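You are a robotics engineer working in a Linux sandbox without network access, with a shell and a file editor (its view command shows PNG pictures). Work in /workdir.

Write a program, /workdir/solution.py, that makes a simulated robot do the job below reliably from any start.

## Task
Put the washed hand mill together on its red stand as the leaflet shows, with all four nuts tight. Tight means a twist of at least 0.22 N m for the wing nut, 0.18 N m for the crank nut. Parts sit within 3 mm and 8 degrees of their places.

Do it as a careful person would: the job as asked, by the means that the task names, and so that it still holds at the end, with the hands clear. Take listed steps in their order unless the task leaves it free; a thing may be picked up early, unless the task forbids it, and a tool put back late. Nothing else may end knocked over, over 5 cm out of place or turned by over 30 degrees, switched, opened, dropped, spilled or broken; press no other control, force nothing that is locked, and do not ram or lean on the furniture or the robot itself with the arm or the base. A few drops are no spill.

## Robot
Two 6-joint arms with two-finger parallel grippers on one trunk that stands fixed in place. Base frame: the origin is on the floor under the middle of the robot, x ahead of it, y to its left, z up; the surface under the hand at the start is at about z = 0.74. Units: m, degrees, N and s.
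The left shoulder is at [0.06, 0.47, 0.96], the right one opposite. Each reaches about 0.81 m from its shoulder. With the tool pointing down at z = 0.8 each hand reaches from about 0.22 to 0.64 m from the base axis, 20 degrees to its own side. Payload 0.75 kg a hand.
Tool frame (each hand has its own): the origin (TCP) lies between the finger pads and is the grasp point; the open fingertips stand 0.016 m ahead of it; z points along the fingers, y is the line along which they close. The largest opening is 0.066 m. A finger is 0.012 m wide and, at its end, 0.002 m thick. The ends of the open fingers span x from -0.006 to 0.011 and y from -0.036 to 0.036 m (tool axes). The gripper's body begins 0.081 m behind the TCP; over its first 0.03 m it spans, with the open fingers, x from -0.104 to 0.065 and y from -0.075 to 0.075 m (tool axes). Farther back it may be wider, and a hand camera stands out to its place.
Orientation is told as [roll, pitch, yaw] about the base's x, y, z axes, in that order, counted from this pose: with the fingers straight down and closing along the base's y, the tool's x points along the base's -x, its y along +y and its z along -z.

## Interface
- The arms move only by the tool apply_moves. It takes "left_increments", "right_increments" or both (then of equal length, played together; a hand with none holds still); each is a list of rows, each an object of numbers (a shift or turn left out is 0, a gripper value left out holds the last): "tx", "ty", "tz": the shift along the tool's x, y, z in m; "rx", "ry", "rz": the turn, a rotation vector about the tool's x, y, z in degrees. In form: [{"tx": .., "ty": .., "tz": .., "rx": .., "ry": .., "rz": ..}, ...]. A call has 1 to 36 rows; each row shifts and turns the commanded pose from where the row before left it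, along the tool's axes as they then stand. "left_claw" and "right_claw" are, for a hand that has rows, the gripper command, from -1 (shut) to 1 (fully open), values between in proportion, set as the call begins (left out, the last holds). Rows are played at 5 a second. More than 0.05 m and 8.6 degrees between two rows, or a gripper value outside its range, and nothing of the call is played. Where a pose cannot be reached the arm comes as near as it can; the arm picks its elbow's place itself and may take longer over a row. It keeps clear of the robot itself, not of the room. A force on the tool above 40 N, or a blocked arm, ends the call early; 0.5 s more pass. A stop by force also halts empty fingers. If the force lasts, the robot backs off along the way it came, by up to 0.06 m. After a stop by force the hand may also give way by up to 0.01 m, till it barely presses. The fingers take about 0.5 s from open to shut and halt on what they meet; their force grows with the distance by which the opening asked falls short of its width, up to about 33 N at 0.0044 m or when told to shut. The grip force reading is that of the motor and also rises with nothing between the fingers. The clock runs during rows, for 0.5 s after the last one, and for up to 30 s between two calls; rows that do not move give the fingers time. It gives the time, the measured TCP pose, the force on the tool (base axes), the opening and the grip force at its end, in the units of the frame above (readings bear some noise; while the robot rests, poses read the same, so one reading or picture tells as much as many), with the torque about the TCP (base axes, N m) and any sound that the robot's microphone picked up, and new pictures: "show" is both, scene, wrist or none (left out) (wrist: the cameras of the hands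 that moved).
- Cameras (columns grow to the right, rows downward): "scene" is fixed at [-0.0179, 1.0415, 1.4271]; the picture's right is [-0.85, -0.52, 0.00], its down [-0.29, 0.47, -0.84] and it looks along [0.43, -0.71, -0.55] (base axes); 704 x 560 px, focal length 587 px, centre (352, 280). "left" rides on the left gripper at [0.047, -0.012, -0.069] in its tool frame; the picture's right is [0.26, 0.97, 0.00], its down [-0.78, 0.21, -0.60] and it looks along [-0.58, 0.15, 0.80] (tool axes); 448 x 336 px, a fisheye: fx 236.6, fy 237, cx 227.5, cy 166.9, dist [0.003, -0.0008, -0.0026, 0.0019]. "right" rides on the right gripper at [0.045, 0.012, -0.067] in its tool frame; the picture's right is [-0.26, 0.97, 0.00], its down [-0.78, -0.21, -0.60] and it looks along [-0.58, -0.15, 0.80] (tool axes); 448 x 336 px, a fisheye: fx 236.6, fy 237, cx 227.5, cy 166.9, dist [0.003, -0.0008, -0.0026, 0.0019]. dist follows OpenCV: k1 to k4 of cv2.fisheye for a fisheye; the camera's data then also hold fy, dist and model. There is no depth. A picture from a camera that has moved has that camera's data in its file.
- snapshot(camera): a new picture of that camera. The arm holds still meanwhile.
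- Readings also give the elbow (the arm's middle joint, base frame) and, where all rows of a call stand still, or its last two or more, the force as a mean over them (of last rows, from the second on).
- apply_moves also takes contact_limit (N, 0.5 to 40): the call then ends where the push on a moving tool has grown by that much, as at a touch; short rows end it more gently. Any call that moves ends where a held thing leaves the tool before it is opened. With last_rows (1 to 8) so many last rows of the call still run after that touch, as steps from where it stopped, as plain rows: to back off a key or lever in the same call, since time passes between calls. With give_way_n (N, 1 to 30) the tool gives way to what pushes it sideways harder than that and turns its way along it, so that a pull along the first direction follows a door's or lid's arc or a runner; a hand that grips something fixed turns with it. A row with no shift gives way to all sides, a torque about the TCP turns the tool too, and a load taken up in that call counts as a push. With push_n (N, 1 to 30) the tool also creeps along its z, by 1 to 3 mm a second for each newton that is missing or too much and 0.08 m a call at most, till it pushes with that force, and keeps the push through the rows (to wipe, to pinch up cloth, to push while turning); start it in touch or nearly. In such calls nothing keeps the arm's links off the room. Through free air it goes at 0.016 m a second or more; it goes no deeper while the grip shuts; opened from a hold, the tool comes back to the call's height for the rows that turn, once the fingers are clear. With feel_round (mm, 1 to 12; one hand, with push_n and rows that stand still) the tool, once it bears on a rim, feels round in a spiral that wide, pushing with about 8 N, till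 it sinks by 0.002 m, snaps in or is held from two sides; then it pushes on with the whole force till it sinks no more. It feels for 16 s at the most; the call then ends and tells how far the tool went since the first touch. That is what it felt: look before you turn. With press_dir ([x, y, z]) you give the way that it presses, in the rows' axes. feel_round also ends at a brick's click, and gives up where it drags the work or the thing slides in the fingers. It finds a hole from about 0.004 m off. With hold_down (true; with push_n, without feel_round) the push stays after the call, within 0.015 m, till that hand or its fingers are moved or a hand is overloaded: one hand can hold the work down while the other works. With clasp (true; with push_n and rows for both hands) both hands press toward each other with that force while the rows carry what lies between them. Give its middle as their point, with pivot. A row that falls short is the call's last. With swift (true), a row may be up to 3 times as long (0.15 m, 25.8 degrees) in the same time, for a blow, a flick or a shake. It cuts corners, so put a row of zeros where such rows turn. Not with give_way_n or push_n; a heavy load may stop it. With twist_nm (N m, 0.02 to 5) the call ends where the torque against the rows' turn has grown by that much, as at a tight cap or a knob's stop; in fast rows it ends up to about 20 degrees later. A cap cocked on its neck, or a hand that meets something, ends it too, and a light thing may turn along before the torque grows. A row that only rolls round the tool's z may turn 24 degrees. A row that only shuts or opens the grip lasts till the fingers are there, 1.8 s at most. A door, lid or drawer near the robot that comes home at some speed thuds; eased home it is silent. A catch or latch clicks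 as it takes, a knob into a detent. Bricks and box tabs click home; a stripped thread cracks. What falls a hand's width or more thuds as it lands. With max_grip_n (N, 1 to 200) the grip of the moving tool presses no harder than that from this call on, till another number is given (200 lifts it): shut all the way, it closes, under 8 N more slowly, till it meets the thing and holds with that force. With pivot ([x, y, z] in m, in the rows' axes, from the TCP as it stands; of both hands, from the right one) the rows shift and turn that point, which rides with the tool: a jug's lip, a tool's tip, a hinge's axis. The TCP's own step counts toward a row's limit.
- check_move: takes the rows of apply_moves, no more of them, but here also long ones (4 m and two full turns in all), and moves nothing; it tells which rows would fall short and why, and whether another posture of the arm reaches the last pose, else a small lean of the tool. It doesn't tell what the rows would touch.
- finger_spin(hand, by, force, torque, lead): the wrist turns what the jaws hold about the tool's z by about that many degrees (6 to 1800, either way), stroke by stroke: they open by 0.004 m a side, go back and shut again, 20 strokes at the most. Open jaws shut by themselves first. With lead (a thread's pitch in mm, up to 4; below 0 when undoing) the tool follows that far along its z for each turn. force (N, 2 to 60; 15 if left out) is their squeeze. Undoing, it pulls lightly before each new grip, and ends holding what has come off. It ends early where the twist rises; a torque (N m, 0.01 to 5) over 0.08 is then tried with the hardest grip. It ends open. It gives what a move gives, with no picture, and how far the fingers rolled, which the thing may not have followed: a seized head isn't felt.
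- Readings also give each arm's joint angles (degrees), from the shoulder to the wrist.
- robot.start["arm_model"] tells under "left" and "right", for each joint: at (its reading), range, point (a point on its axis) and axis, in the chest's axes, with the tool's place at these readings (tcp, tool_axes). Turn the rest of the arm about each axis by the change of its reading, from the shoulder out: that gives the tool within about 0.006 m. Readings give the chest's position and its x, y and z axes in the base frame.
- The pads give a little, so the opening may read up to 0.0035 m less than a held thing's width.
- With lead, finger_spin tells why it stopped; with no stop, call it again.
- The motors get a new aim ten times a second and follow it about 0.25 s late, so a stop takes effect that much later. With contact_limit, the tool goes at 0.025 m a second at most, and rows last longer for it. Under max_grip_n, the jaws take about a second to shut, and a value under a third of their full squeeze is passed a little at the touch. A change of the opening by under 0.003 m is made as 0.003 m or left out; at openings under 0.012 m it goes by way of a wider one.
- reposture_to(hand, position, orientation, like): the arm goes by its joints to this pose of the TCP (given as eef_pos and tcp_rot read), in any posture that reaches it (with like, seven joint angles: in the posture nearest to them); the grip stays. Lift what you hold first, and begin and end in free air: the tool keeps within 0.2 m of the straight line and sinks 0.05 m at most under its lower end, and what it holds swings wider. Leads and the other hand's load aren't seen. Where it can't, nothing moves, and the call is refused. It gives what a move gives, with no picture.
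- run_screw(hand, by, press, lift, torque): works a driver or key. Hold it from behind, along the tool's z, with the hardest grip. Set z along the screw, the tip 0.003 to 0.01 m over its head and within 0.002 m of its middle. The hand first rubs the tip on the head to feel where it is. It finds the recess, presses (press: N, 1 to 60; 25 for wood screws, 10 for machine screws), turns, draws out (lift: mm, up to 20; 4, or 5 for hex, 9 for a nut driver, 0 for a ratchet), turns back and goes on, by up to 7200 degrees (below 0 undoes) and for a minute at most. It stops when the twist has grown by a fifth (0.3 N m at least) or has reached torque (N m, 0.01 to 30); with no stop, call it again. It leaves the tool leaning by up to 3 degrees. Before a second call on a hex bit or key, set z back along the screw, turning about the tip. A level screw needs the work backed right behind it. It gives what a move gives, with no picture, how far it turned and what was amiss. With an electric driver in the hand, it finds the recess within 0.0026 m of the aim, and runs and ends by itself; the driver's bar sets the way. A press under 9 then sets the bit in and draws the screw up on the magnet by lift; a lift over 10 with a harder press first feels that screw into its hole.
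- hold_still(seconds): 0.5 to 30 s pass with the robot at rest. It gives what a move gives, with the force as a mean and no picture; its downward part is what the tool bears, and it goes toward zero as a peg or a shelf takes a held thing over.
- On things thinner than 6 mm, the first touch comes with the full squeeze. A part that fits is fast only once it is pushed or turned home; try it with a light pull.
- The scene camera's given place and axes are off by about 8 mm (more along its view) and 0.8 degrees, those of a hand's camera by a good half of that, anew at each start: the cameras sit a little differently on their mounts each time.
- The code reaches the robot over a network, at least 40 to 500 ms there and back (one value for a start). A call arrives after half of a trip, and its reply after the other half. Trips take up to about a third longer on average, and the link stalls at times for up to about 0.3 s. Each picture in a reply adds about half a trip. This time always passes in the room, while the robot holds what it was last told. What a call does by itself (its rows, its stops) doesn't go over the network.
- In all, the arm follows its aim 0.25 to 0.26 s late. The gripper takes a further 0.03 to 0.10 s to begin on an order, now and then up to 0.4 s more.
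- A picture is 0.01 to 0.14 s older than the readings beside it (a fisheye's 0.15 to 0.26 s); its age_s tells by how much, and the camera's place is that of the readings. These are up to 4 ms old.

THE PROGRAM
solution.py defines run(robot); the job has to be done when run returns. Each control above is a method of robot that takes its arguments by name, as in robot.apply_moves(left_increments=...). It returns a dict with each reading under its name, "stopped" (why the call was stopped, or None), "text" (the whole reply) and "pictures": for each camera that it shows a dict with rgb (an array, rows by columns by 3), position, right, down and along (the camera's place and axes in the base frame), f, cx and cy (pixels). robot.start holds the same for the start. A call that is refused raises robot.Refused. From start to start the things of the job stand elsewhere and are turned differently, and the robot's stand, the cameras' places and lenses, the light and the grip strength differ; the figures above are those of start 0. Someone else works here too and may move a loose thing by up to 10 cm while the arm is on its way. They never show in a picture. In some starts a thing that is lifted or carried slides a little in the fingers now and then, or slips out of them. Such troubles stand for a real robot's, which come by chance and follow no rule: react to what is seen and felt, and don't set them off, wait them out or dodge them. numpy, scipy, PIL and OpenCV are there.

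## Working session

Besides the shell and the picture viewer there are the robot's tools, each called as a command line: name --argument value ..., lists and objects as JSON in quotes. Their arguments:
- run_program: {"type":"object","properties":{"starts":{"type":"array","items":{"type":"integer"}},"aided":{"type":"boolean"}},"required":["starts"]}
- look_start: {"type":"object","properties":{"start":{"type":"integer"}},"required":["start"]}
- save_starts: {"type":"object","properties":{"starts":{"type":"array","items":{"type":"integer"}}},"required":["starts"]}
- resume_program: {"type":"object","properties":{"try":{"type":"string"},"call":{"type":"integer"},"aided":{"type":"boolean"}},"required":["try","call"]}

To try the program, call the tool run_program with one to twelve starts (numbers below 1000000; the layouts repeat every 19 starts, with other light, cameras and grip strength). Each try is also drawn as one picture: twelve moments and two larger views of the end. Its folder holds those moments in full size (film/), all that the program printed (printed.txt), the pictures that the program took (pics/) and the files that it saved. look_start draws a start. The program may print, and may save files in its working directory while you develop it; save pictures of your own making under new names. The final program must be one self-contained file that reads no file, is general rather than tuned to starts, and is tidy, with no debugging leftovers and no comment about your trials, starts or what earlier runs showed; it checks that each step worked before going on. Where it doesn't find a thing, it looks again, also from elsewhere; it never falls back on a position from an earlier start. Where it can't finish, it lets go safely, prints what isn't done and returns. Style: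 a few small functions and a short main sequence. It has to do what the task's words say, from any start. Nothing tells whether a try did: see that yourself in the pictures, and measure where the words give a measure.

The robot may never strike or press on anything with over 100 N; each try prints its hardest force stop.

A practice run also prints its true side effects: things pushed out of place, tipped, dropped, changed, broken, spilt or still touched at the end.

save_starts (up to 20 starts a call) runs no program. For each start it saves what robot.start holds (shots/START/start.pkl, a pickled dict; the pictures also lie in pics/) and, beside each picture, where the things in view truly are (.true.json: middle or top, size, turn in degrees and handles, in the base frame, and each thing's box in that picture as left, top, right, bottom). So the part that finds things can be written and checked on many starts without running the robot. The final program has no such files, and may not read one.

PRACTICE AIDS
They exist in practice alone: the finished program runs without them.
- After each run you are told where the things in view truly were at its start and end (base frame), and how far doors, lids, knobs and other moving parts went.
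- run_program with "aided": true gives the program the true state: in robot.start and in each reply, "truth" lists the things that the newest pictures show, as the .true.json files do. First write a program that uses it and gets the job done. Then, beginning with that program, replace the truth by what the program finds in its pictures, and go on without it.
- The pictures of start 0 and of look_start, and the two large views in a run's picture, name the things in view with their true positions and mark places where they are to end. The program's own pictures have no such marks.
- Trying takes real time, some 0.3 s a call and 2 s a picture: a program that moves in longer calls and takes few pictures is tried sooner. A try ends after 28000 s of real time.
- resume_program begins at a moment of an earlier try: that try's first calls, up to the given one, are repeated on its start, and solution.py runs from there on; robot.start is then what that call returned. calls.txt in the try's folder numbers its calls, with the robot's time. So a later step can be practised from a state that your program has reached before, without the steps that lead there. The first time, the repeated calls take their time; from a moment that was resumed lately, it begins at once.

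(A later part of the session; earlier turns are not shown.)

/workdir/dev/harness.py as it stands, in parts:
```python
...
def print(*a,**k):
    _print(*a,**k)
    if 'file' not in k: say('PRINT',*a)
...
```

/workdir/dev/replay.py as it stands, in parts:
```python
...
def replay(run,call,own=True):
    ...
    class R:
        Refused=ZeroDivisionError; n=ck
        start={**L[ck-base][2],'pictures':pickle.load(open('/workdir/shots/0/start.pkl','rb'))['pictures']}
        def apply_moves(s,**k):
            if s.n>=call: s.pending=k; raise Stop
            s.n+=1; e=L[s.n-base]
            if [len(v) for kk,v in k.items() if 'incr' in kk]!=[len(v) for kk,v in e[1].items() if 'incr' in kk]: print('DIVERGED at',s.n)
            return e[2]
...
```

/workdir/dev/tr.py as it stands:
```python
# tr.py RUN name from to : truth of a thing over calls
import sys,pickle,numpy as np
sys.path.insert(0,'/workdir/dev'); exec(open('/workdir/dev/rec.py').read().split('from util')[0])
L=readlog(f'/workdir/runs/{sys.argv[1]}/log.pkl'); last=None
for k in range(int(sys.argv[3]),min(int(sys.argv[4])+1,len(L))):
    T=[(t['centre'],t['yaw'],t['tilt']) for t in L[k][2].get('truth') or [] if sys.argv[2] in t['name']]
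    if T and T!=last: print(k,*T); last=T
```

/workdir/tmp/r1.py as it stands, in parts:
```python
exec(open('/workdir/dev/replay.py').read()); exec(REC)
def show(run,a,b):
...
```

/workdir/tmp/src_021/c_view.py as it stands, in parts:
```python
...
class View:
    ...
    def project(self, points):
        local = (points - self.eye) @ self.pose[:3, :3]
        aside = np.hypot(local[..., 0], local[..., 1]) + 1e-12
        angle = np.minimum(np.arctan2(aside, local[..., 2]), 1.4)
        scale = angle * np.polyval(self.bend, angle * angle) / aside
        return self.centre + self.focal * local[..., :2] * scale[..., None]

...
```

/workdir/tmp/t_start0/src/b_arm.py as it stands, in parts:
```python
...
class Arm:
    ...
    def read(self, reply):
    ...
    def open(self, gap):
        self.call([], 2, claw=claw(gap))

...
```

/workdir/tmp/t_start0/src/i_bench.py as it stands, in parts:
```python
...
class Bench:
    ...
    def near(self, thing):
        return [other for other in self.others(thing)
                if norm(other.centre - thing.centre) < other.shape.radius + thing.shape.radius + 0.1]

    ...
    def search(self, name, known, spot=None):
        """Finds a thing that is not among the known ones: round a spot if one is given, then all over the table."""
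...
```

View /workdir/runs/022_start117/shots_0152.jpg

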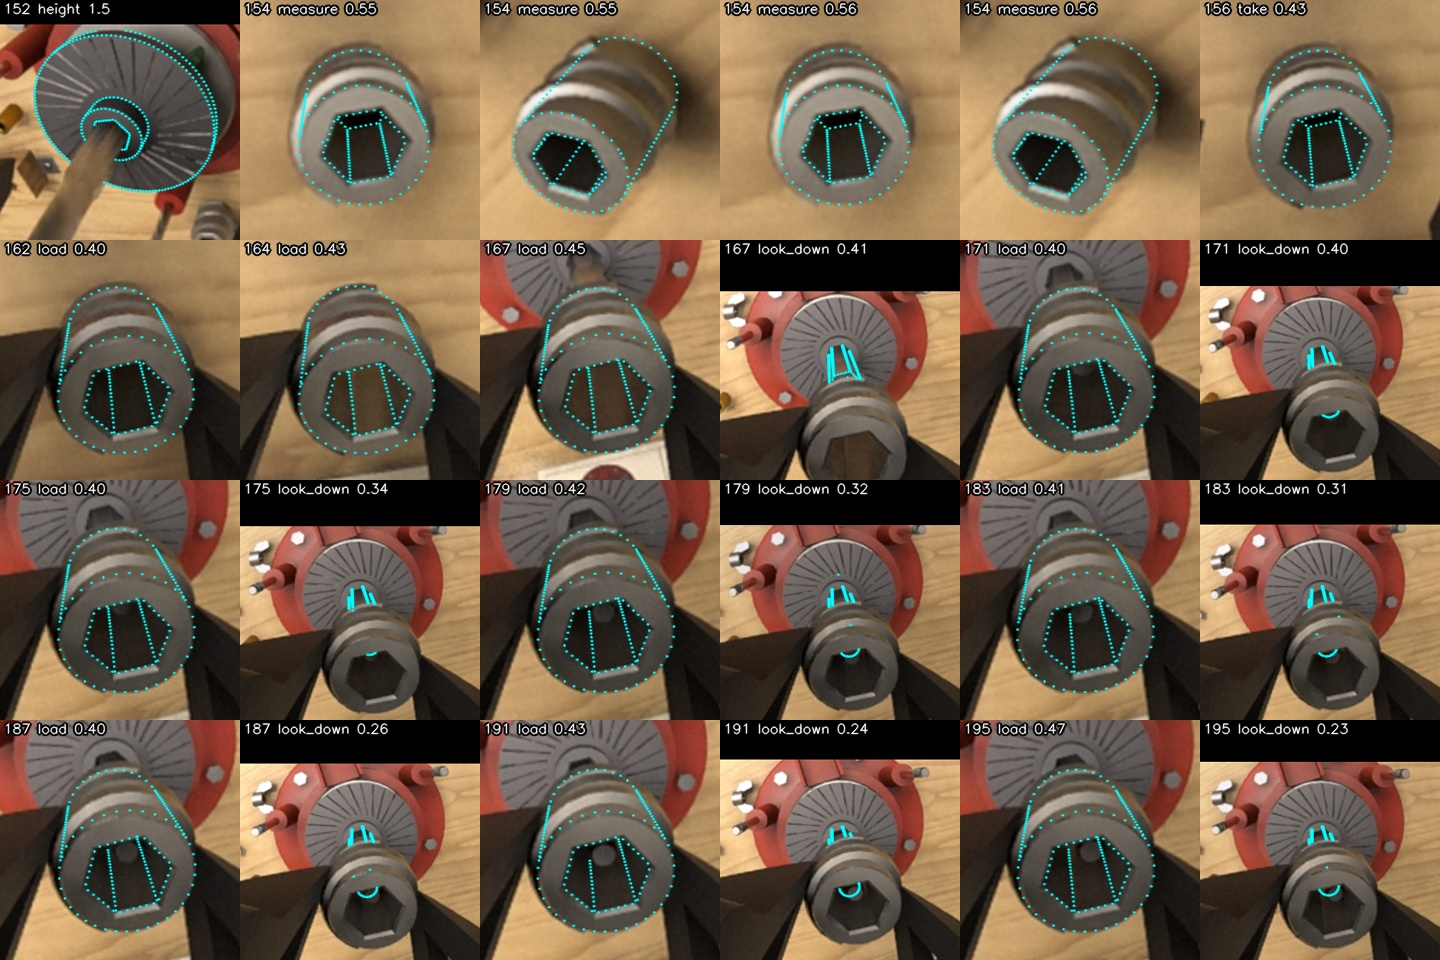

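```bash
cd /workdir && grep "install shaft" -A62 runs/022_start123/say.txt | cut -c1-140 | grep -v see_mill; python3 dev/tr.py 022_start123 shaft 60 100
```

```text
[60] == install shaft 
[62]    fit measure shaft 2 sup 0.56 [-0.1 -0.2 -1.1 -0.0 -0.0 -1.4]
[62]    fit measure shaft 2 sup 0.55 [-0.0 -0.0 -0.0 -0.0 0.0 0.0]
[62] ready shaft (541,-226,78 l0) R0.3 g0 t8/8 slide 0
[64]    fit take shaft 1 sup 0.50 [0.6 0.2 0.0 -0.1 -0.1 -1.1]
[65]    glide settle [2.6 1.3 -4.6] miss [0.4 -0.8 0.1] 0.1deg F [-2.7 -1.8 0.0]
[66]    glide take [-0.4 0.8 -51.5] miss [1.7 -0.5 1.2] 0.3deg F [0.2 0.0 1.0]
[67]    glide settle [-1.7 0.5 -2.7] miss [0.6 -0.2 1.3] 0.3deg F [1.1 -0.4 0.8]
[68]    glide settle [-0.6 0.2 -1.3] miss [0.5 -0.3 0.5] 0.1deg F [0.2 0.7 1.7]
[69]    shut 14.1 of 16.0 True
[70]    load shaft sup 0.45 [-0.8 0.3 -0.5 -1.2 1.0 -4.1] gap 14.1 true-est [-0.6 2.6 1.3] tilt 0 z 86
[71]    glide withdraw [0.0 0.0 36.0] miss [-0.5 -0.3 -3.6] 0.4deg F [0.1 -0.9 -4.8]
[72]    glide withdraw [0.5 0.3 3.6] miss [-0.0 -0.6 -2.8] 0.5deg F [0.4 0.8 -4.3]
[73]    load shaft sup 0.41* [0.2 0.5 0.0 0.5 1.8 2.5] gap 9.7 true-est [3.6 3.6 -28.0] tilt 0 z 90
[75]    glide lower [0.6 -1.7 -21.6] miss [4.3 3.2 21.0] 2.8deg F [-1.3 -1.6 16.4]
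[75] peck
[76]    load shaft sup 0.46* [-0.7 0.1 6.1 0.6 6.1 -0.8] gap 9.7 true-est [1.2 3.4 -20.4] tilt 1 z 141
[76]    fit look_down bush 1 sup 0.75 [-0.3 -0.2 0.0 0.0 -0.0 0.0]
[77]    glide lower [-5.9 -4.1 -17.4] miss [2.6 1.9 17.4] 1.9deg F [1.1 2.0 11.2]
[78]    glide lower [-2.6 -1.9 -24.4] miss [5.7 3.9 24.0] 3.3deg F [2.1 -0.3 25.2]
[79]    glide lower [-5.7 -3.9 -14.5] miss [5.2 3.6 14.6] 2.1deg F [-1.5 -1.8 15.8]
[79] peck
[80]    load shaft sup 0.40 [-0.3 0.1 0.0 0.4 2.0 -1.3] gap 9.7 true-est [-4.7 1.7 -19.8] tilt 1 z 141
[80]    fit look_down bush 1 sup 0.62 [0.5 0.5 0.0 -0.0 0.0 -0.0]
[81]    glide lower [-4.4 -3.6 -17.0] miss [2.1 1.8 17.2] 1.8deg F [0.0 0.3 16.0]
[82]    glide lower [-2.0 -1.8 -24.2] miss [5.4 4.2 24.5] 3.1deg F [0.8 0.8 30.1]
[83]    glide lower [-5.4 -4.2 -15.0] miss [5.5 4.2 15.0] 2.4deg F [0.3 0.0 20.5]
[83] peck
[84]    load shaft sup 0.46* [-0.2 -0.5 6.1 0.4 6.9 0.9] gap 9.7 true-est [0.2 3.1 -14.2] tilt 1 z 141
[84]    fit look_down bush 1 sup 0.80 [-0.0 0.1 0.0 -0.0 0.0 0.0]
[85]    glide lower [-7.5 -4.6 -11.5] miss [1.4 0.3 11.6] 0.8deg F [-0.8 -1.0 16.4]
[86]    glide lower [-1.4 -0.3 -18.6] miss [4.9 3.0 19.4] 2.6deg F [-2.1 -2.4 26.9]
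[87]    glide lower [-4.9 -3.0 -9.9] miss [4.2 2.5 9.9] 1.7deg F [-1.8 -3.2 20.1]
[87] peck
[88]    load shaft sup 0.44 [-0.1 0.0 0.0 0.7 2.3 1.1] gap 9.7 true-est [-3.9 1.9 -14.5] tilt 2 z 141
[88]    fit look_down bush 1 sup 0.00 [0.0 -0.0 0.0 -0.0 -0.0 0.0]
[89]    glide lower [-3.5 -2.5 -12.2] miss [1.0 0.7 12.0] 1.1deg F [-0.3 -0.4 18.5]
[90]    glide lower [-1.0 -0.7 -19.0] miss [3.8 2.6 19.4] 2.5deg F [-2.5 -3.2 27.8]
[91]    glide lower [-4.3 -2.6 -9.9] miss [4.3 2.6 9.8] 1.6deg F [-1.8 -2.9 21.7]
[91] peck
[92]    load shaft sup 0.43 [-0.2 0.0 0.0 0.2 1.3 0.2] gap 9.7 true-est [-4.5 0.8 -14.9] tilt 2 z 141
[92]    fit look_down bush 1 sup 0.00 [0.0 0.0 0.0 0.0 -0.0 -0.0]
[93]    glide lower [-4.8 -2.1 -12.3] miss [1.8 -0.0 12.1] 1.2deg F [-0.3 -0.4 21.7]
[94]    glide lower [-1.8 0.0 -19.1] miss [3.8 1.7 19.5] 2.3deg F [-3.0 -4.1 31.6]
[95]    glide lower [-3.4 -2.1 -10.0] miss [3.7 2.1 10.0] 1.6deg F [-1.5 -3.8 23.0]
[95] peck
[96]    load shaft sup 0.46 [-0.2 -0.0 0.0 0.1 0.7 -0.0] gap 9.7 true-est [-5.8 0.6 -14.9] tilt 3 z 141
[96]    fit look_down bush 1 sup 0.00 [0.0 -0.0 0.0 -0.0 -0.0 -0.0]
[97]    glide lower [-3.7 -2.9 -12.6] miss [4.9 4.0 12.7] 2.1deg F [1.0 0.6 36.3]
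[98] !! call Trouble the right arm was stopped (stopped in row 8 (right hand): the force on the tool passed its limit at 42 N (the readings 
[98] PRINT Starting over, as the right arm was stopped (stopped in row 8 (right hand): the force on the tool passed its limit at 42 N (the r
[98] recover ['shaft', None]
[99]    shut 9.7 of 16.0 False
[101]    glide withdraw [0.0 0.0 45.0] miss [-0.3 0.1 -4.2] 0.2deg F [0.1 -0.1 -1.7]
[102]    glide withdraw [0.3 -0.1 4.2] miss [0.1 0.7 0.6] 0.1deg F [0.7 1.8 -1.3]
[104]    fit measure shaft 2 sup 0.13 [-0.1 -3.2 1.8 0.0 -0.0 -1.2]
[104]    fit measure shaft 2 sup 0.16 [0.1 0.0 0.0 0.0 0.0 -0.2]
60 ([0.54, -0.223, 0.825], -90.0, 0)
69 ([0.54, -0.223, 0.826], -90.0, 0)
71 ([0.54, -0.224, 0.83], -93.0, 0)
72 ([0.541, -0.224, 0.83], -93.0, 0)
74 ([0.452, -0.038, 0.881], -91.0, 3)
75 ([0.455, -0.037, 0.881], -91.0, 1)
77 ([0.453, -0.038, 0.881], -91.0, 2)
78 ([0.455, -0.037, 0.881], -91.0, 1)
79 ([0.454, -0.037, 0.881], -91.0, 1)
81 ([0.453, -0.038, 0.881], -92.0, 3)
82 ([0.455, -0.037, 0.881], -92.0, 1)
85 ([0.452, -0.039, 0.881], -91.0, 4)
86 ([0.454, -0.038, 0.881], -91.0, 2)
87 ([0.453, -0.038, 0.881], -91.0, 2)
89 ([0.452, -0.039, 0.881], -90.0, 4)
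90 ([0.454, -0.038, 0.881], -90.0, 2)
93 ([0.452, -0.039, 0.881], -90.0, 4)
94 ([0.453, -0.038, 0.881], -90.0, 3)
97 ([0.454, -0.037, 0.881], -90.0, 2)
98 ([0.455, -0.036, 0.882], -89.0, 1)
100 ([0.362, -0.107, 0.776], -59.0, 114)
```

```bash
cd /workdir && grep "install shaft" -A22 runs/022_start130/say.txt | cut -c1-160; python3 dev/tr.py 022_start130 shaft 100 125;  grep "install shaft" -A24 runs/022_start128/say.txt | cut -c1-160; python3 dev/tr.py 022_start128 shaft 84 110
```

```text
[101] == install shaft 
[104]    fit measure shaft 2 sup 0.51 [-0.2 0.5 -0.1 -0.1 -0.1 1.4]
[104]    fit measure shaft 2 sup 0.51 [-0.0 -0.0 0.0 -0.0 -0.0 -0.0]
[104] ready shaft (537,-23,79 l0) L2.4 g0 t32/32 slide 0
[107]    fit take shaft 1 sup 0.49 [1.4 -0.9 -0.0 0.0 0.0 0.7]
[108]    glide settle [-0.4 -1.2 -6.8] miss [1.2 1.6 -4.3] 0.5deg F [-4.1 3.3 -0.6]
[109]    glide settle [-1.2 -1.6 4.3] miss [0.3 0.1 -0.2] 0.4deg F [5.7 -4.7 -0.5]
[110]    glide take [-0.3 -0.1 -48.4] miss [-0.0 0.0 -1.2] 0.3deg F [1.0 -0.5 1.2]
[111]    shut 13.9 of 16.0 True
[112]    load shaft sup 0.44 [0.5 0.4 -0.4 1.2 1.1 1.2] gap 13.9 true-est [4.3 -0.0 0.6] tilt 0 z 86
[113]    glide withdraw [0.0 0.0 33.0] miss [-0.7 1.0 -5.0] 0.6deg F [-0.1 -0.9 -4.1]
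[114]    glide withdraw [0.7 -1.0 5.0] miss [0.0 -1.5 1.1] 0.5deg F [4.4 -5.1 -2.7]
[115]    load shaft sup 0.49 [0.4 -0.2 -0.4 -0.1 1.2 -1.3] gap 13.9 true-est [7.7 -0.6 -0.3] tilt 1 z 119
[116] !! call Trouble the left arm was stopped (stopped in row 5 (left hand): the arm was blocked; the commanded pose is now the measured one)
[116] PRINT Starting over, as the left arm was stopped (stopped in row 5 (left hand): the arm was blocked; the commanded pose is now the measured one).
[116] recover [None, 'shaft']
[117]    shut 13.9 of 16.0 True
[118]    glide withdraw [0.0 0.0 18.0] miss [0.4 -0.3 -3.2] 0.1deg F [0.6 -0.9 -3.2]
[120]    load shaft sup 0.48 [-0.9 0.2 -0.4 0.2 -10.8 -1.7] gap 13.9 true-est [3.0 2.5 1.8] tilt 17 z 129
[120] !! glide Trouble the left arm cannot reach that far
[120] PRINT Stopped, as the left arm cannot reach that far. Not in place: shaft, sweeper, round plate, auger, guard, spacer, spacer, spacer, eared plate, buffer
[120] recover [None, 'shaft']
[121]    shut 13.9 of 16.0 True
100 ([0.54, -0.023, 0.825], -90.0, 0)
111 ([0.54, -0.023, 0.826], -90.0, 0)
113 ([0.54, -0.022, 0.853], -88.0, 0)
114 ([0.541, -0.025, 0.859], -89.0, 1)
116 ([0.525, -0.007, 0.853], -89.0, 10)
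117 ([0.525, -0.007, 0.853], -89.0, 11)
118 ([0.526, -0.008, 0.868], -88.0, 11)
119 ([0.551, -0.03, 0.869], -88.0, 17)
121 ([0.551, -0.03, 0.868], -88.0, 17)
122 ([0.551, -0.03, 0.876], -88.0, 16)
123 ([0.551, -0.03, 0.879], -88.0, 16)
124 ([0.55, -0.029, 0.88], -88.0, 17)
[84] == install shaft 
[87]    fit measure shaft 2 sup 0.61 [0.0 0.5 0.6 0.2 0.0 -1.8]
[87]    fit measure shaft 2 sup 0.63 [0.0 0.0 0.0 0.0 -0.0 0.0]
[87] ready shaft (540,-17,79 l0) L2.3 g0 t32/32 slide 0
[90]    fit take shaft 1 sup 0.47 [0.9 0.1 -0.0 -0.0 0.0 1.4]
[91]    glide settle [1.4 0.5 -6.4] miss [0.2 1.0 -2.4] 0.4deg F [-0.8 0.0 1.4]
[92]    glide take [-0.2 -1.0 -46.3] miss [0.1 0.6 1.5] 0.3deg F [1.0 -0.1 1.1]
[93]    glide settle [-0.1 -0.6 -3.0] miss [-0.1 0.1 0.2] 0.1deg F [-0.9 0.8 0.5]
[94]    shut 14.0 of 16.0 True
[95]    load shaft sup 0.46 [0.8 0.1 0.1 1.2 -0.5 2.0] gap 14.0 true-est [-1.3 -6.1 0.8] tilt 0 z 86
[96]    glide withdraw [0.0 0.0 33.0] miss [-1.4 -0.3 -6.7] 0.6deg F [0.5 -0.3 -2.6]
[97]    glide withdraw [1.4 0.3 6.7] miss [-1.5 -0.5 -3.2] 0.5deg F [2.9 -3.8 -4.0]
[98]    load shaft sup 0.50 [0.4 0.2 -0.1 -0.3 -1.6 -0.0] gap 14.0 true-est [-2.6 -5.7 0.2] tilt 1 z 115
[99] !! call Trouble the left arm was stopped (stopped in row 6 (left hand): the arm was blocked; the commanded pose is now the measured one)
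[99] PRINT Starting over, as the left arm was stopped (stopped in row 6 (left hand): the arm was blocked; the commanded pose is now the measured one).
[99] recover [None, 'shaft']
[100]    shut 14.0 of 16.0 True
[101]    glide withdraw [0.0 0.0 18.0] miss [-0.3 -2.3 -4.3] 0.3deg F [-3.8 4.8 -2.9]
[102]    glide withdraw [0.3 2.3 4.3] miss [-2.3 -0.9 -3.0] 0.5deg F [5.3 -7.6 -2.2]
[104]    load shaft sup 0.51 [-0.2 0.1 -0.5 -0.1 0.1 -0.3] gap 14.0 true-est [-1.3 -5.9 -0.3] tilt 1 z 117
[105]    glide set_down [0.9 0.9 -27.6] miss [5.6 -5.5 21.7] 3.0deg F [-0.9 1.8 9.5]
[106]    glide set_down [-5.6 5.5 -27.2] miss [6.3 -4.8 27.1] 3.3deg F [0.4 2.2 15.3]
[108]    glide withdraw [0.0 0.0 42.0] miss [-0.4 -0.2 -1.7] 0.3deg F [-4.2 4.0 0.4]
[111]    fit measure shaft 2 sup 0.62 [-0.6 -0.1 0.1 0.0 0.0 0.3]
[111]    fit measure shaft 2 sup 0.62 [-0.0 0.0 0.0 0.0 0.0 0.0]
84 ([0.54, -0.023, 0.825], -90.0, 0)
94 ([0.54, -0.023, 0.826], -90.0, 0)
96 ([0.539, -0.023, 0.852], -90.0, 1)
97 ([0.539, -0.023, 0.855], -90.0, 1)
99 ([0.523, 0.001, 0.857], -90.0, 6)
100 ([0.52, -0.002, 0.858], -90.0, 6)
101 ([0.52, -0.004, 0.871], -91.0, 6)
102 ([0.518, -0.002, 0.872], -91.0, 6)
103 ([0.539, -0.024, 0.857], -88.0, 1)
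105 ([0.544, -0.027, 0.852], -87.0, 3)
106 ([0.544, -0.027, 0.852], -86.0, 4)
107 ([0.546, -0.022, 0.851], -86.0, 5)
108 ([0.54, -0.023, 0.826], -88.0, 0)
109 ([0.54, -0.023, 0.825], -88.0, 0)
```

```bash
cd /workdir && for d in runs/021_start*; do echo -n "$d lifts $(grep -c 'shut .* True' $d/say.txt): "; grep -B3 -A12 "!! call.*left the tool" $d/say.txt | grep -v "glide\|fit \|recover\|PRINT Start" | sed 's/Trouble the//; s/arm was stopped (stopped in//; s/; the commanded.*//; s/ ([a-z]* hand): the held thing left the tool/ LEFT/; s/sup .*true-est/ /' | cut -c1-70 | tr '\n' '|' | cut -c1-700; echo; done
```

```text
runs/021_start100 lifts 3: 
runs/021_start101 lifts 36: 
runs/021_start102 lifts 30: 
runs/021_start103 lifts 32: 
runs/021_start104 lifts 19: [95]    load sweeper   [-13.1 18.4 0.6] tilt 0 z 12|[97]    load sweeper   [-13.8 18.0 -0.2] tilt 0 z 39|[98] !! call  right  row 4 LEFT|[99]    shut 0.0 of 32.0 False|[103] search sweeper [0.6 -0.1 0.9]|[107] found sweeper (598,-87,12 l0)|[109] ready sweeper (597,-87,13 l0) R3.8 g0 t40/40 slide 4|

runs/021_start105 lifts 56: [104]    load sweeper   [-3.0 2.4 1.1] tilt 0 z 12|[106]    load sweeper   [-3.6 2.1 0.5] tilt 0 z 38|[107] !! call  left  row 5 LEFT|[108]    shut 0.0 of 32.0 False|[112] search sweeper [0.6 0.2 0.9]|[117] found sweeper (585,166,12 l0)|[119] ready sweeper (585,166,13 l0) L2.5 g0 t24/24 slide 16|

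runs/021_start110 lifts 4: 
runs/021_start95 lifts 39: [435]    load wing nut   [-62.6 -293.4 -1.7] tilt 90 z 9|[437]    load wing nut   [-62.0 -293.3 -30.5] tilt 90 z 9|[438] !! call  left  row 6 LEFT|[439]    shut 0.0 of 38.6 False|[443] search wing nut [0.5 0.5 0.8]|[447] found wing nut (532,407,10 l94)|[449] ferry wing nut (532,407,10 l91) L6.4 g2 t4/8 -> (380,510,8 l90)|

runs/021_start96 lifts 30: 
runs/021_start97 lifts 3: [94]    load sweeper   [16.4 14.0 0.4] tilt 0 z 12|[96]    load sweeper   [16.8 13.8 0.1] tilt 0 z 33|[97] !! call  right  row 10 LEFT|[98]    shut 0.0 of 32.0 False|[103] search sweeper [0.5 0.0 0.8]|[183] !! search Missing the sweeper is nowhere to be seen|[183] PRINT Stopped, as the sweeper is nowhere to be seen. Not in plac|[187] end rss 239 wall 752 cpu 61|

runs/021_start98 lifts 50: 
runs/021_start99 lifts 6: [70]    shut 31.8 of 34.0 True|[71]    load bush   [0.8 0.4 -1.9] tilt 74 z 15|[72] !! call  right  row 10 LEFT|[73]    shut 0.0 of 34.0 False|[77] search bush [0.6 -0.2 0.8]|[81] found bush (607,-233,15 l74)|[83] ferry bush (607,-233,15 l74) R2.8 g0 t36/29 -> (320,-30,18 l0)|
```

```bash
cd /workdir && cat dev/rec.py; cat dev/mock.py; cat dev/ed.py; cat dev/util.py | head -60
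```

```text
# development helpers: loads the modules, logs replies, watchdog
sys_=__import__("sys"); sys_.path.insert(0,"/workdir/dev")
import glob,pickle,signal,time,sys,os
def load_src(g,upto='z'):
    for f in sorted(glob.glob('/workdir/src/*.py')):
        if os.path.basename(f)[0]<=upto: exec(compile(open(f).read(),f,'exec'),g)
def watchdog(sec):
    def _dog(*a): raise RuntimeError('watchdog')
    signal.signal(signal.SIGALRM,_dog); signal.alarm(sec)
class Rec:
    def __init__(s,robot,name='log.pkl'):
        s.robot=robot; s.start=robot.start; s.Refused=robot.Refused; s.f=open(name,'wb'); s.n=0; s.note(('start',{},robot.start)); s.truth=robot.start.get('truth')
    def note(s,x):
        if s.f.tell()>35e6: s.part=s.__dict__.get('part',0)+1; s.f=open('log.pkl%02d'%s.part,'wb')
        pickle.dump(x,s.f); s.f.flush()
    def __getattr__(s,n):
        def f(**k):
            if s.n>=s.__dict__.get('most',9999): raise RuntimeError('too many calls')
            r=getattr(s.robot,n)(**k); s.n+=1; s.note((n,k,dict(r))); s.last=r
            return r
        return f
def readlog(path):
    out=[]
    for name in sorted(glob.glob(path+'*')):
        f=open(name,'rb')
        try:
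            while True: out.append(pickle.load(f))
        except EOFError: pass
    return out
class Fake:
    def __init__(s,start): s.start=start; s.Refused=ValueError
def rowvec(w): return np.array([w.get(a,0) for a in('tx','ty','tz')]+[w.get(a,0)*DEG for a in('rx','ry','rz')])
def survey_of(path):
    L=readlog(path); rb=Fake(L[0][2]); arms={s:Arm(rb,s) for s in('left','right')}; views=[]
    for k,e in enumerate(L):
        if e[0]=='view': a=arms[e[1]]; a.read(L[k-1][2]); v=View(a); v.truth=L[k-1][2].get('truth'); views.append(v)
    return arms,views
def rundir(n): return glob.glob(f'/workdir/runs/00[89]_start{n}')[0]
def cal_of(n):
    arms,views=survey_of(rundir(n)+'/log.pkl'); E=pickle.load(open(rundir(n)+'/err.pkl','rb'))
    for s,a in arms.items(): a.error=E[s]; a.wood=wood_colour([v for v in views if v.arm is a])
    for v in views: v.pose=v.arm.camera(v.q,v.arm.error)
    return arms,views
from util import sheet,save,plots
NAMES={'flanged bush':'bush','mill shaft':'shaft','meal sweeper':'sweeper','round grinding plate':'round plate','feed auger':'auger','guard ring':'guard','three-eared grinding plate':'eared plate','brass spacer':'spacer','rubber buffer':'buffer','mill hopper':'hopper','mill crank':'crank','wing nut':'wing nut'}
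def truth_of(views):
    T={}
    for v in views:
        for t in v.truth or []:
            n=NAMES.get(t['name'],t['name'])
            if not any(k[0]==n and norm(np.subtract(k[1],t['centre']))<0.004 for k in T): T[(n,tuple(t['centre']))]=t
    return [(k[0],np.array(k[1]),t) for k,t in T.items()]
def draw(v,things,size=300,others=(),c=None,rad=None,dot=14):
    c=things[0].centre if c is None else c; rad=rad or things[0].shape.radius*1.25; u=v.project(c); s=size/(2*rad/norm(c-v.eye)*237)
    M=np.array([[s,0,size/2-u[0]*s],[0,s,size/2-u[1]*s]]); im=cv2.warpAffine(v.rgb,M,(size,size),flags=cv2.INTER_CUBIC)
    for k,t in enumerate(things):
        P=visible_edges([t],v,[o for o in [*things,*others] if o is not t])[0]
        for x in (v.project(P)-u)*s+size/2: cv2.circle(im,(int(x[0]*16),int(x[1]*16)),dot,[(0,255,255),(255,0,255),(0,255,0)][k%3],-1,cv2.LINE_AA,4)
    return im
def label(im,t): cv2.putText(im,str(t),(3,13),0,0.45,(0,0,0),3,cv2.LINE_AA); cv2.putText(im,str(t),(3,13),0,0.45,(255,255,255),1,cv2.LINE_AA); return im
# runs the whole job on a kinematic mock with perfect sight
exec(open('/workdir/dev/rec.py').read()); load_src(globals())
import traceback,resource
V='-v' in sys.argv
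def say(*a):
    s=' '.join(map(str,a))
    if V: print(s,flush=True)
    elif s.startswith('=='): print('|',s[11:14],end=' ')
    elif s.startswith('ready'): print(s.split(') ')[1].replace(' g0','').replace('slide ','d'),end=' ')
    elif s.startswith('ferry'): print('f(%s %s)'%(s[6:9],' '.join(s.split(') ')[1].split()[:2])),end=' ')
    elif s.startswith('range'): print('r'+s[6:],end=' ')
    elif s.startswith('wrench'): print('w'+s[7]+s.split()[-1],end=' ')
    elif 'twist' not in s: print('\n   ',s,end=' ')
exec(open('/workdir/dev/trace.py').read())
class Mock:
    Refused=ZeroDivisionError
    def __init__(s,n):
        s.start=pickle.load(open(f'/workdir/shots/{n}/start.pkl','rb'))
        s.A={h:Arm(s,h) for h in('left','right')}; s.P={h:chain(a.order) for h,a in s.A.items()}; s.n=s.pics=s.rows=0; s.gap={h:0.066 for h in s.A}; s.side={h:np.zeros(6) for h in s.A}
    def apply_moves(s,**k):
        s.n+=1; r=dict(s.start,stopped=None,text=''); s.pics+='show' in k
        for h in s.P:
            rows=k.get(h+'_increments',[]); assert len(rows)<=36 and (rows or h+'_claw' not in k)
            for w in rows:
                v=rowvec(w); assert np.isfinite(v).all() and norm(v[:3])<=0.05 and (norm(v[3:])<=8.6*DEG or norm(v[3:5])<1e-6 and abs(v[5])<=24*DEG),v
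                s.P[h]=s.P[h]@motion(v); s.rows+=1
            if h+'_claw' in k: assert -1<=k[h+'_claw']<=1; s.gap[h]=(k[h+'_claw']+1)*0.033
            q=unchain(s.P[h]); q=q-lead(q-lead(q)); assert np.isfinite(q).all(),'nan order'
            T=s.A[h].shoulder@chain(q); r[h+'_eef_pos']=T[:3,3]; r[h+'_tcp_rot']=Rotation.from_matrix((T@turn(np.pi,1))[:3,:3]).as_euler('xyz',degrees=True)
            q=np.degrees(q); q[[0,3,5]]*=-s.A[h].outward; r[h+'_joint angles']=np.insert(q,2,0); r[h+'_finger_gap']=s.gap[h]
        if k.get('twist_nm')==0.15 and len(rows:=k.get('left_increments') or k['right_increments'])>3 and abs(rows[0]['rz'])<7.1:
            s.slow=getattr(s,'slow',0)+1
            if s.slow%3==0: r['stopped']='twist'
        return r
_lead=lead; lead=lambda q,side=0:_lead(q)
def shut(a,g): a.call([],3,claw=claw(g.width)); return True
Arm.shut=shut; Arm.twist=lambda a:1.0
class View:
    def __init__(s,a): s.q=a.q; s.arm=a
fit=lambda *a,**k:(np.eye(4),0.7); weigh=lambda *a:0.7
def best_turn(t,v,o,d,*a):
    if t.name=='crank': t.pose=shift(*t.pose[:3,3])@turn(heading(B.mill[0].pose)+CRANK_HEADING+(0 if getattr(t,'k',0) else 2.5)); t.k=1
feel_tight_=feel_tight; feel_tight=lambda *a:feel_tight_(*a) or True
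def height_over_seat(b,s,t):
    if s.offset(b.mill,t)[0]>5*MM: return np.inf
    assert len(b.peek(t.centre,t.shape.radius,2))==2; return s.offset(b.mill,t)[1]
def explore(b):
    global B; B=b; b.survey(); F,b.keep_off=pickle.load(open(f'/workdir/tmp/found{N}.pkl','rb')); b.things=[Thing(*f) for f in F]; b.mill=b.things[:1]; b.ground=hull(height_map(b.things))
Bench.explore=explore
Bench.search=lambda b,name,known,spot=None:Thing(name,shift(0.416,-0.124,TABLE))
for N in [int(a) for a in sys.argv[1:] if a.isdigit()]:
    t0=time.time(); m=Mock(N); print('start',N,end=': ')
    try: run(m)
    except Exception: traceback.print_exc()
    print('    calls',m.n,'pics',m.pics,'rows',m.rows,'%.0fs'%(time.time()-t0),'rss',resource.getrusage(resource.RUSAGE_SELF).ru_maxrss//1024,flush=True)
def sub(p,a,b,n=1):
    s=open(p).read(); assert s.count(a)>=1,(p,a); open(p,'w').write(s.replace(a,b) if n==0 else s.replace(a,b,n))
def cut(p,a,b,new):
    s=open(p).read(); i=s.index(a); j=s.index(b,i) if b else len(s); open(p,'w').write(s[:i]+new+s[j:])
A,B,C,D,E,F,G,H,I,J=sorted(__import__('glob').glob('/workdir/src/*.py'))[:10]
import json, numpy as np, cv2
from PIL import Image
def loadpic(path):
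    p=json.load(open(path.replace('.png','.json')))
    for k in ('position','right','down','along','dist'):
        if k in p: p[k]=np.array(p[k],float)
    p['rgb']=np.array(Image.open(path).convert('RGB'))
    return p
def camR(p): return np.array([p['right'],p['down'],p['along']]).T
def proj(p,X):
    q=(np.asarray(X,float)-p['position'])@camR(p)
    if p.get('model')=='fisheye':
        r=np.hypot(q[...,0],q[...,1])+1e-12; t=np.arctan2(r,q[...,2]); k=p['dist']
        d=t*(1+k[0]*t**2+k[1]*t**4+k[2]*t**6+k[3]*t**8)
        return np.stack([p['cx']+p['f']*d*q[...,0]/r,p['cy']+p['fy']*d*q[...,1]/r],-1)
    return np.stack([p['cx']+p['f']*q[...,0]/q[...,2],p['cy']+p['f']*q[...,1]/q[...,2]],-1)
def ray(p,uv):
    uv=np.asarray(uv,float)
    x=(uv[...,0]-p['cx'])/p['f']; y=(uv[...,1]-p['cy'])/p.get('fy',p['f'])
    if p.get('model')=='fisheye':
        d=np.hypot(x,y)+1e-12; t=d.copy(); k=p['dist']
        for _ in range(6): t=d/(1+k[0]*t**2+k[1]*t**4+k[2]*t**6+k[3]*t**8)
        q=np.stack([np.sin(t)*x/d,np.sin(t)*y/d,np.cos(t)],-1)
    else:
        q=np.stack([x,y,np.ones_like(x)],-1); q/=np.linalg.norm(q,axis=-1,keepdims=True)
    return q@camR(p).T
def onplane(p,uv,z):
    d=ray(p,uv); return p['position']+d*((z-p['position'][2])/d[...,2])[...,None]
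def sheet(ims,cols,scale=1):
    h=max(i.shape[0] for i in ims); w=max(i.shape[1] for i in ims)
    rows=(len(ims)+cols-1)//cols
    W=np.zeros((rows*h,cols*w,3),np.uint8)
    for k,i in enumerate(ims): W[(k//cols)*h:(k//cols)*h+i.shape[0],(k%cols)*w:(k%cols)*w+i.shape[1]]=i
    if scale!=1: W=cv2.resize(W,None,fx=scale,fy=scale,interpolation=cv2.INTER_CUBIC if scale>1 else cv2.INTER_AREA)
    return W
def save(path,im): Image.fromarray(im).save(path)
def plots(series,path,w=330,h=200,cols=4):
    ims=[]
    for title,curves in series:
        im=np.full((h,w,3),255,np.uint8); P=np.vstack([np.c_[c[0],c[1]] for c in curves]); lo,hi=P.min(0),P.max(0)+1e-9
        for k,c in enumerate(curves):
            u=(np.c_[c[0],c[1]]-lo)/(hi-lo)*[w-20,-(h-40)]+[10,h-10]; col=[(200,0,0),(0,130,0),(0,0,220),(200,120,0),(150,0,150),(0,150,150)][k%6]
            if len(c)<3: cv2.polylines(im,[u.astype(np.int32)],False,col,1,cv2.LINE_AA)
            for x in u: cv2.circle(im,(int(x[0]),int(x[1])),2,col,-1)
        cv2.putText(im,f'{title} x[{lo[0]:.3g},{hi[0]:.3g}] y[{lo[1]:.3g},{hi[1]:.3g}]',(3,14),0,0.42,(0,0,0),1,cv2.LINE_AA); cv2.rectangle(im,(0,0),(w-1,h-1),(150,150,150)); ims.append(im)
    save(path,sheet(ims,cols))
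```

```bash
cd /workdir && cat > tmp/tilts.py <<'E'
import re,glob,collections
R=collections.defaultdict(list)
for f in sorted(glob.glob('runs/02[12]_start*/say.txt')):
    L=open(f).read().split('\n'); cur=None
    for k,l in enumerate(L):
        if '] ready' in l: cur=[]; R[re.search(r'ready (.*?) \(',l).group(1)].append(cur); cur.append(re.search(r' t(\d+/\d+)',l).group(1).split('/')[1]); cur.append([]); cur.append(0)
        if '] ferry' in l or '== ' in l: cur=None
        if cur and 'peck' in l:
            cur[2]+=1
        m=re.search(r'load .*\] tilt (\d+)',l)
        if cur and m and len(cur[1])<3: cur[1].append(m.group(1))
for n,v in R.items():
    if n not in('wing nut',): print(n,' '.join(f"t{a}:{''.join(x if len(x)<2 else '?' for x in b)}p{c}" for a,b,c in v))
E
python3 tmp/tilts.py; grep -h "load shaft" runs/022_start1{27,31,28,25}/say.txt | cut -c1-120
```

```text
bush t8:011p1 t24:011p1 t32:221p1 t0:121p1 t0:000p1 t32:111p1 t0:000p2 t8:011p2 t16:001p1 t16:010p1 t56:p0 t56:p0 t56:p0 t8:111p1 t0:001p1 t0:000p1 t0:11p0 t24:p0 t8:001p1 t8:001p1 t0:011p1 t8:0p0 t0:001p1 t0:011p1 t0:001p1 t8:00p0 t56:??p0 t0:000p1 t0:000p1 t0:140p1 t8:001p2 t8:000p1
shaft t32:p0 t32:016p0 t32:010p1 t0:010p1 t32:010p1 t8:010p1 t16:000p1 t32:007p0 t24:011p3 t16:010p1 t16:001p1 t0:010p1 t32:011p0 t8:000p1 t40:014p18 t8:001p6 t16:010p1 t16:011p1 t32:121p1 t32:011p0 t32:011p3 t40:024p18 t32:01?p0 t32:011p1 t16:010p1
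sweeper t24:012p2 t24:001p2 t24:013p2 t40:00p0 t40:001p2 t24:00p0 t24:001p2 t24:001p2 t46:001p2 t24:001p2 t24:000p2 t24:001p2 t24:002p2 t24:001p2 t24:002p2 t24:001p2 t24:002p2
round plate t24:p0 t24:000p2 t24:010p2 t24:010p2 t24:001p2 t24:011p2 t24:011p2 t24:010p2 t24:000p2 t24:010p2 t24:011p2 t24:000p2 t24:010p2 t24:001p2 t24:010p2 t24:000p2
auger t0:001p2 t24:001p2 t16:001p2 t16:010p2 t8:001p2 t0:001p3 t32:011p4 t0:011p2 t0:003p19 t0:001p19 t8:001p2 t8:011p2 t8:111p2 t8:010p2 t24:011p2 t0:003p19 t0:001p30 t0:001p13
guard t16:01p0 t16:01p0 t16:00p0 t24:00p0 t16:00p0 t16:00p0 t16:11p0 t16:01p0 t16:00p0 t16:01p0 t16:00p0 t16:00p0 t16:01p0
spacer t44:p0 t42:001p1 t0:000p1 t32:002p1 t8:001p1 t0:001p1 t8:011p1 t0:001p2 t0:001p1 t8:001p1 t24:003p1 t16:011p1 t8:p0 t8:011p1 t0:001p1 t16:011p1 t16:p0 t0:001p1 t8:001p1 t0:010p1 t24:001p1 t0:010p1 t8:001p1 t0:001p1 t0:011p1 t0:000p1 t8:000p1 t0:000p1 t0:001p1 t40:002p1 t16:101p1 t8:000p1 t0:001p1 t0:111p2 t8:011p1 t8:111p1 t32:001p1 t8:000p1 t0:001p1 t8:001p1 t0:000p1 t8:001p1
eared plate t24:010p1 t24:000p1 t24:p0 t24:010p1 t24:010p3 t24:000p1 t24:010p1 t24:000p1 t24:010p1 t24:011p1 t24:000p1 t24:000p5 t24:011p1 t24:010p1
buffer t24:002p3 t0:001p1 t0:001p1 t16:013p1 t0:002p1 t32:002p1 t24:001p1 t0:002p1 t0:012p2 t16:011p1 t16:013p1 t0:003p1 t8:002p1 t32:002p1 t8:002p1 t0:001p1 t24:002p1 t0:001p2 t8:017p1 t0:012p2 t0:009p1 t0:002p2 t16:011p1 t0:001p1 t16:001p1 t0:001p1 t16:001p2 t0:001p1 t8:002p2 t8:002p1 t24:002p1 t16:014p3 t0:001p1 t24:012p1 t24:002p1 t0:002p1 t8:011p4
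hopper t22:010p1 t22:110p1 t22:111p1
crank t0:010p2 t24:001p2 t8:9?2p2 t24:012p2
crank nut t0:p3 t8:p1 t0:p1
[116]    load shaft sup 0.51 [0.6 1.0 -0.5 1.5 1.0 1.0] gap 14.0 true-est [6.2 -6.0 1.5] tilt 1 z 86
[119]    load shaft sup 0.55 [-0.7 0.1 -0.5 -0.4 -2.4 -0.6] gap 14.0 true-est [4.5 -5.4 -0.1] tilt 2 z 119
[122]    load shaft sup 0.59 [0.4 -0.1 -0.7 -0.3 -0.6 -0.1] gap 14.0 true-est [7.7 -4.2 0.8] tilt 1 z 146
[93]    load shaft sup 0.44 [1.3 -0.0 -0.4 1.6 0.4 2.6] gap 13.9 true-est [4.7 -6.5 0.3] tilt 0 z 85
[96]    load shaft sup 0.48 [-0.2 -0.0 -0.3 0.2 -1.7 0.2] gap 13.9 true-est [3.2 -5.8 -0.0] tilt 1 z 116
[99]    load shaft sup 0.43 [0.0 -0.0 -0.2 -0.7 -0.2 -1.0] gap 13.9 true-est [5.0 -6.1 0.1] tilt 1 z 147
[95]    load shaft sup 0.46 [0.8 0.1 0.1 1.2 -0.5 2.0] gap 14.0 true-est [-1.3 -6.1 0.8] tilt 0 z 86
[98]    load shaft sup 0.50 [0.4 0.2 -0.1 -0.3 -1.6 -0.0] gap 14.0 true-est [-2.6 -5.7 0.2] tilt 1 z 115
[104]    load shaft sup 0.51 [-0.2 0.1 -0.5 -0.1 0.1 -0.3] gap 14.0 true-est [-1.3 -5.9 -0.3] tilt 1 z 117
[123]    load shaft sup 0.47 [0.2 -0.4 0.1 -0.0 0.2 0.2] gap 14.0 true-est [-1.2 -6.6 0.3] tilt 0 z 86
[127]    load shaft sup 0.44 [0.1 0.2 0.2 0.2 1.4 0.1] gap 14.0 true-est [-2.7 -5.5 -0.1] tilt 1 z 121
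[131]    load shaft sup 0.59 [-0.4 0.3 0.1 -1.0 -0.4 -0.5] gap 14.0 true-est [1.0 -7.5 -2.2] tilt 1 z 144
[135]    load shaft sup 0.60 [-0.2 0.2 0.1 -0.8 -0.1 -0.3] gap 14.0 true-est [1.1 -7.4 -1.9] tilt 1 z 145
[139]    load shaft sup 0.60* [-0.8 0.1 2.7 2.7 8.5 -0.3] gap 14.0 true-est [5.0 -1.7 1.0] tilt 9 z 144
[89]    load shaft sup 0.50 [-0.3 0.7 -0.5 0.7 0.3 0.3] gap 14.0 true-est [0.0 1.5 0.6] tilt 0 z 86
[93]    load shaft sup 0.56 [0.3 -0.2 -0.2 -0.2 -1.3 0.1] gap 14.0 true-est [-0.3 2.3 0.4] tilt 1 z 119
[96]    load shaft sup 0.51 [0.1 0.0 -0.1 0.3 -0.1 0.9] gap 14.0 true-est [0.2 2.5 -0.4] tilt 0 z 147
```

```bash
cd /workdir && cat > tmp/s1.py <<'E'
exec(open('/workdir/dev/replay.py').read())
ims=[]
for run,calls in(('022_start131',(93,96,99)),('022_start125',(89,93,96)),('022_start117',(90,92,95))):
  for c in calls:
    for cc in (c,c+1,c-1):
        g,b,fr,L=replay(run,cc)
        if L[cc][2].get('pictures'): break
    a=[a for a in b.arms if a.load]
    if not a: ims.append(np.zeros((10,10,3),np.uint8)); continue
    a=a[0]; v=g['View'](a); im=v.rgb.copy()
    for x in v.project(g['visible_edges']([a.load],v,b.near(a.load))[0])[::2]: g['cv2'].circle(im,(int(x[0]*16),int(x[1]*16)),7,(0,255,255),-1,16,4)
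    ims.append(g['label'](im,f'{run} {cc}'))
g['save']('tmp/s1.png',g['sheet'](ims,3))
E
OMP_NUM_THREADS=1 python3 tmp/s1.py 2>&1 | tail -5
```

```text
(no output)
```

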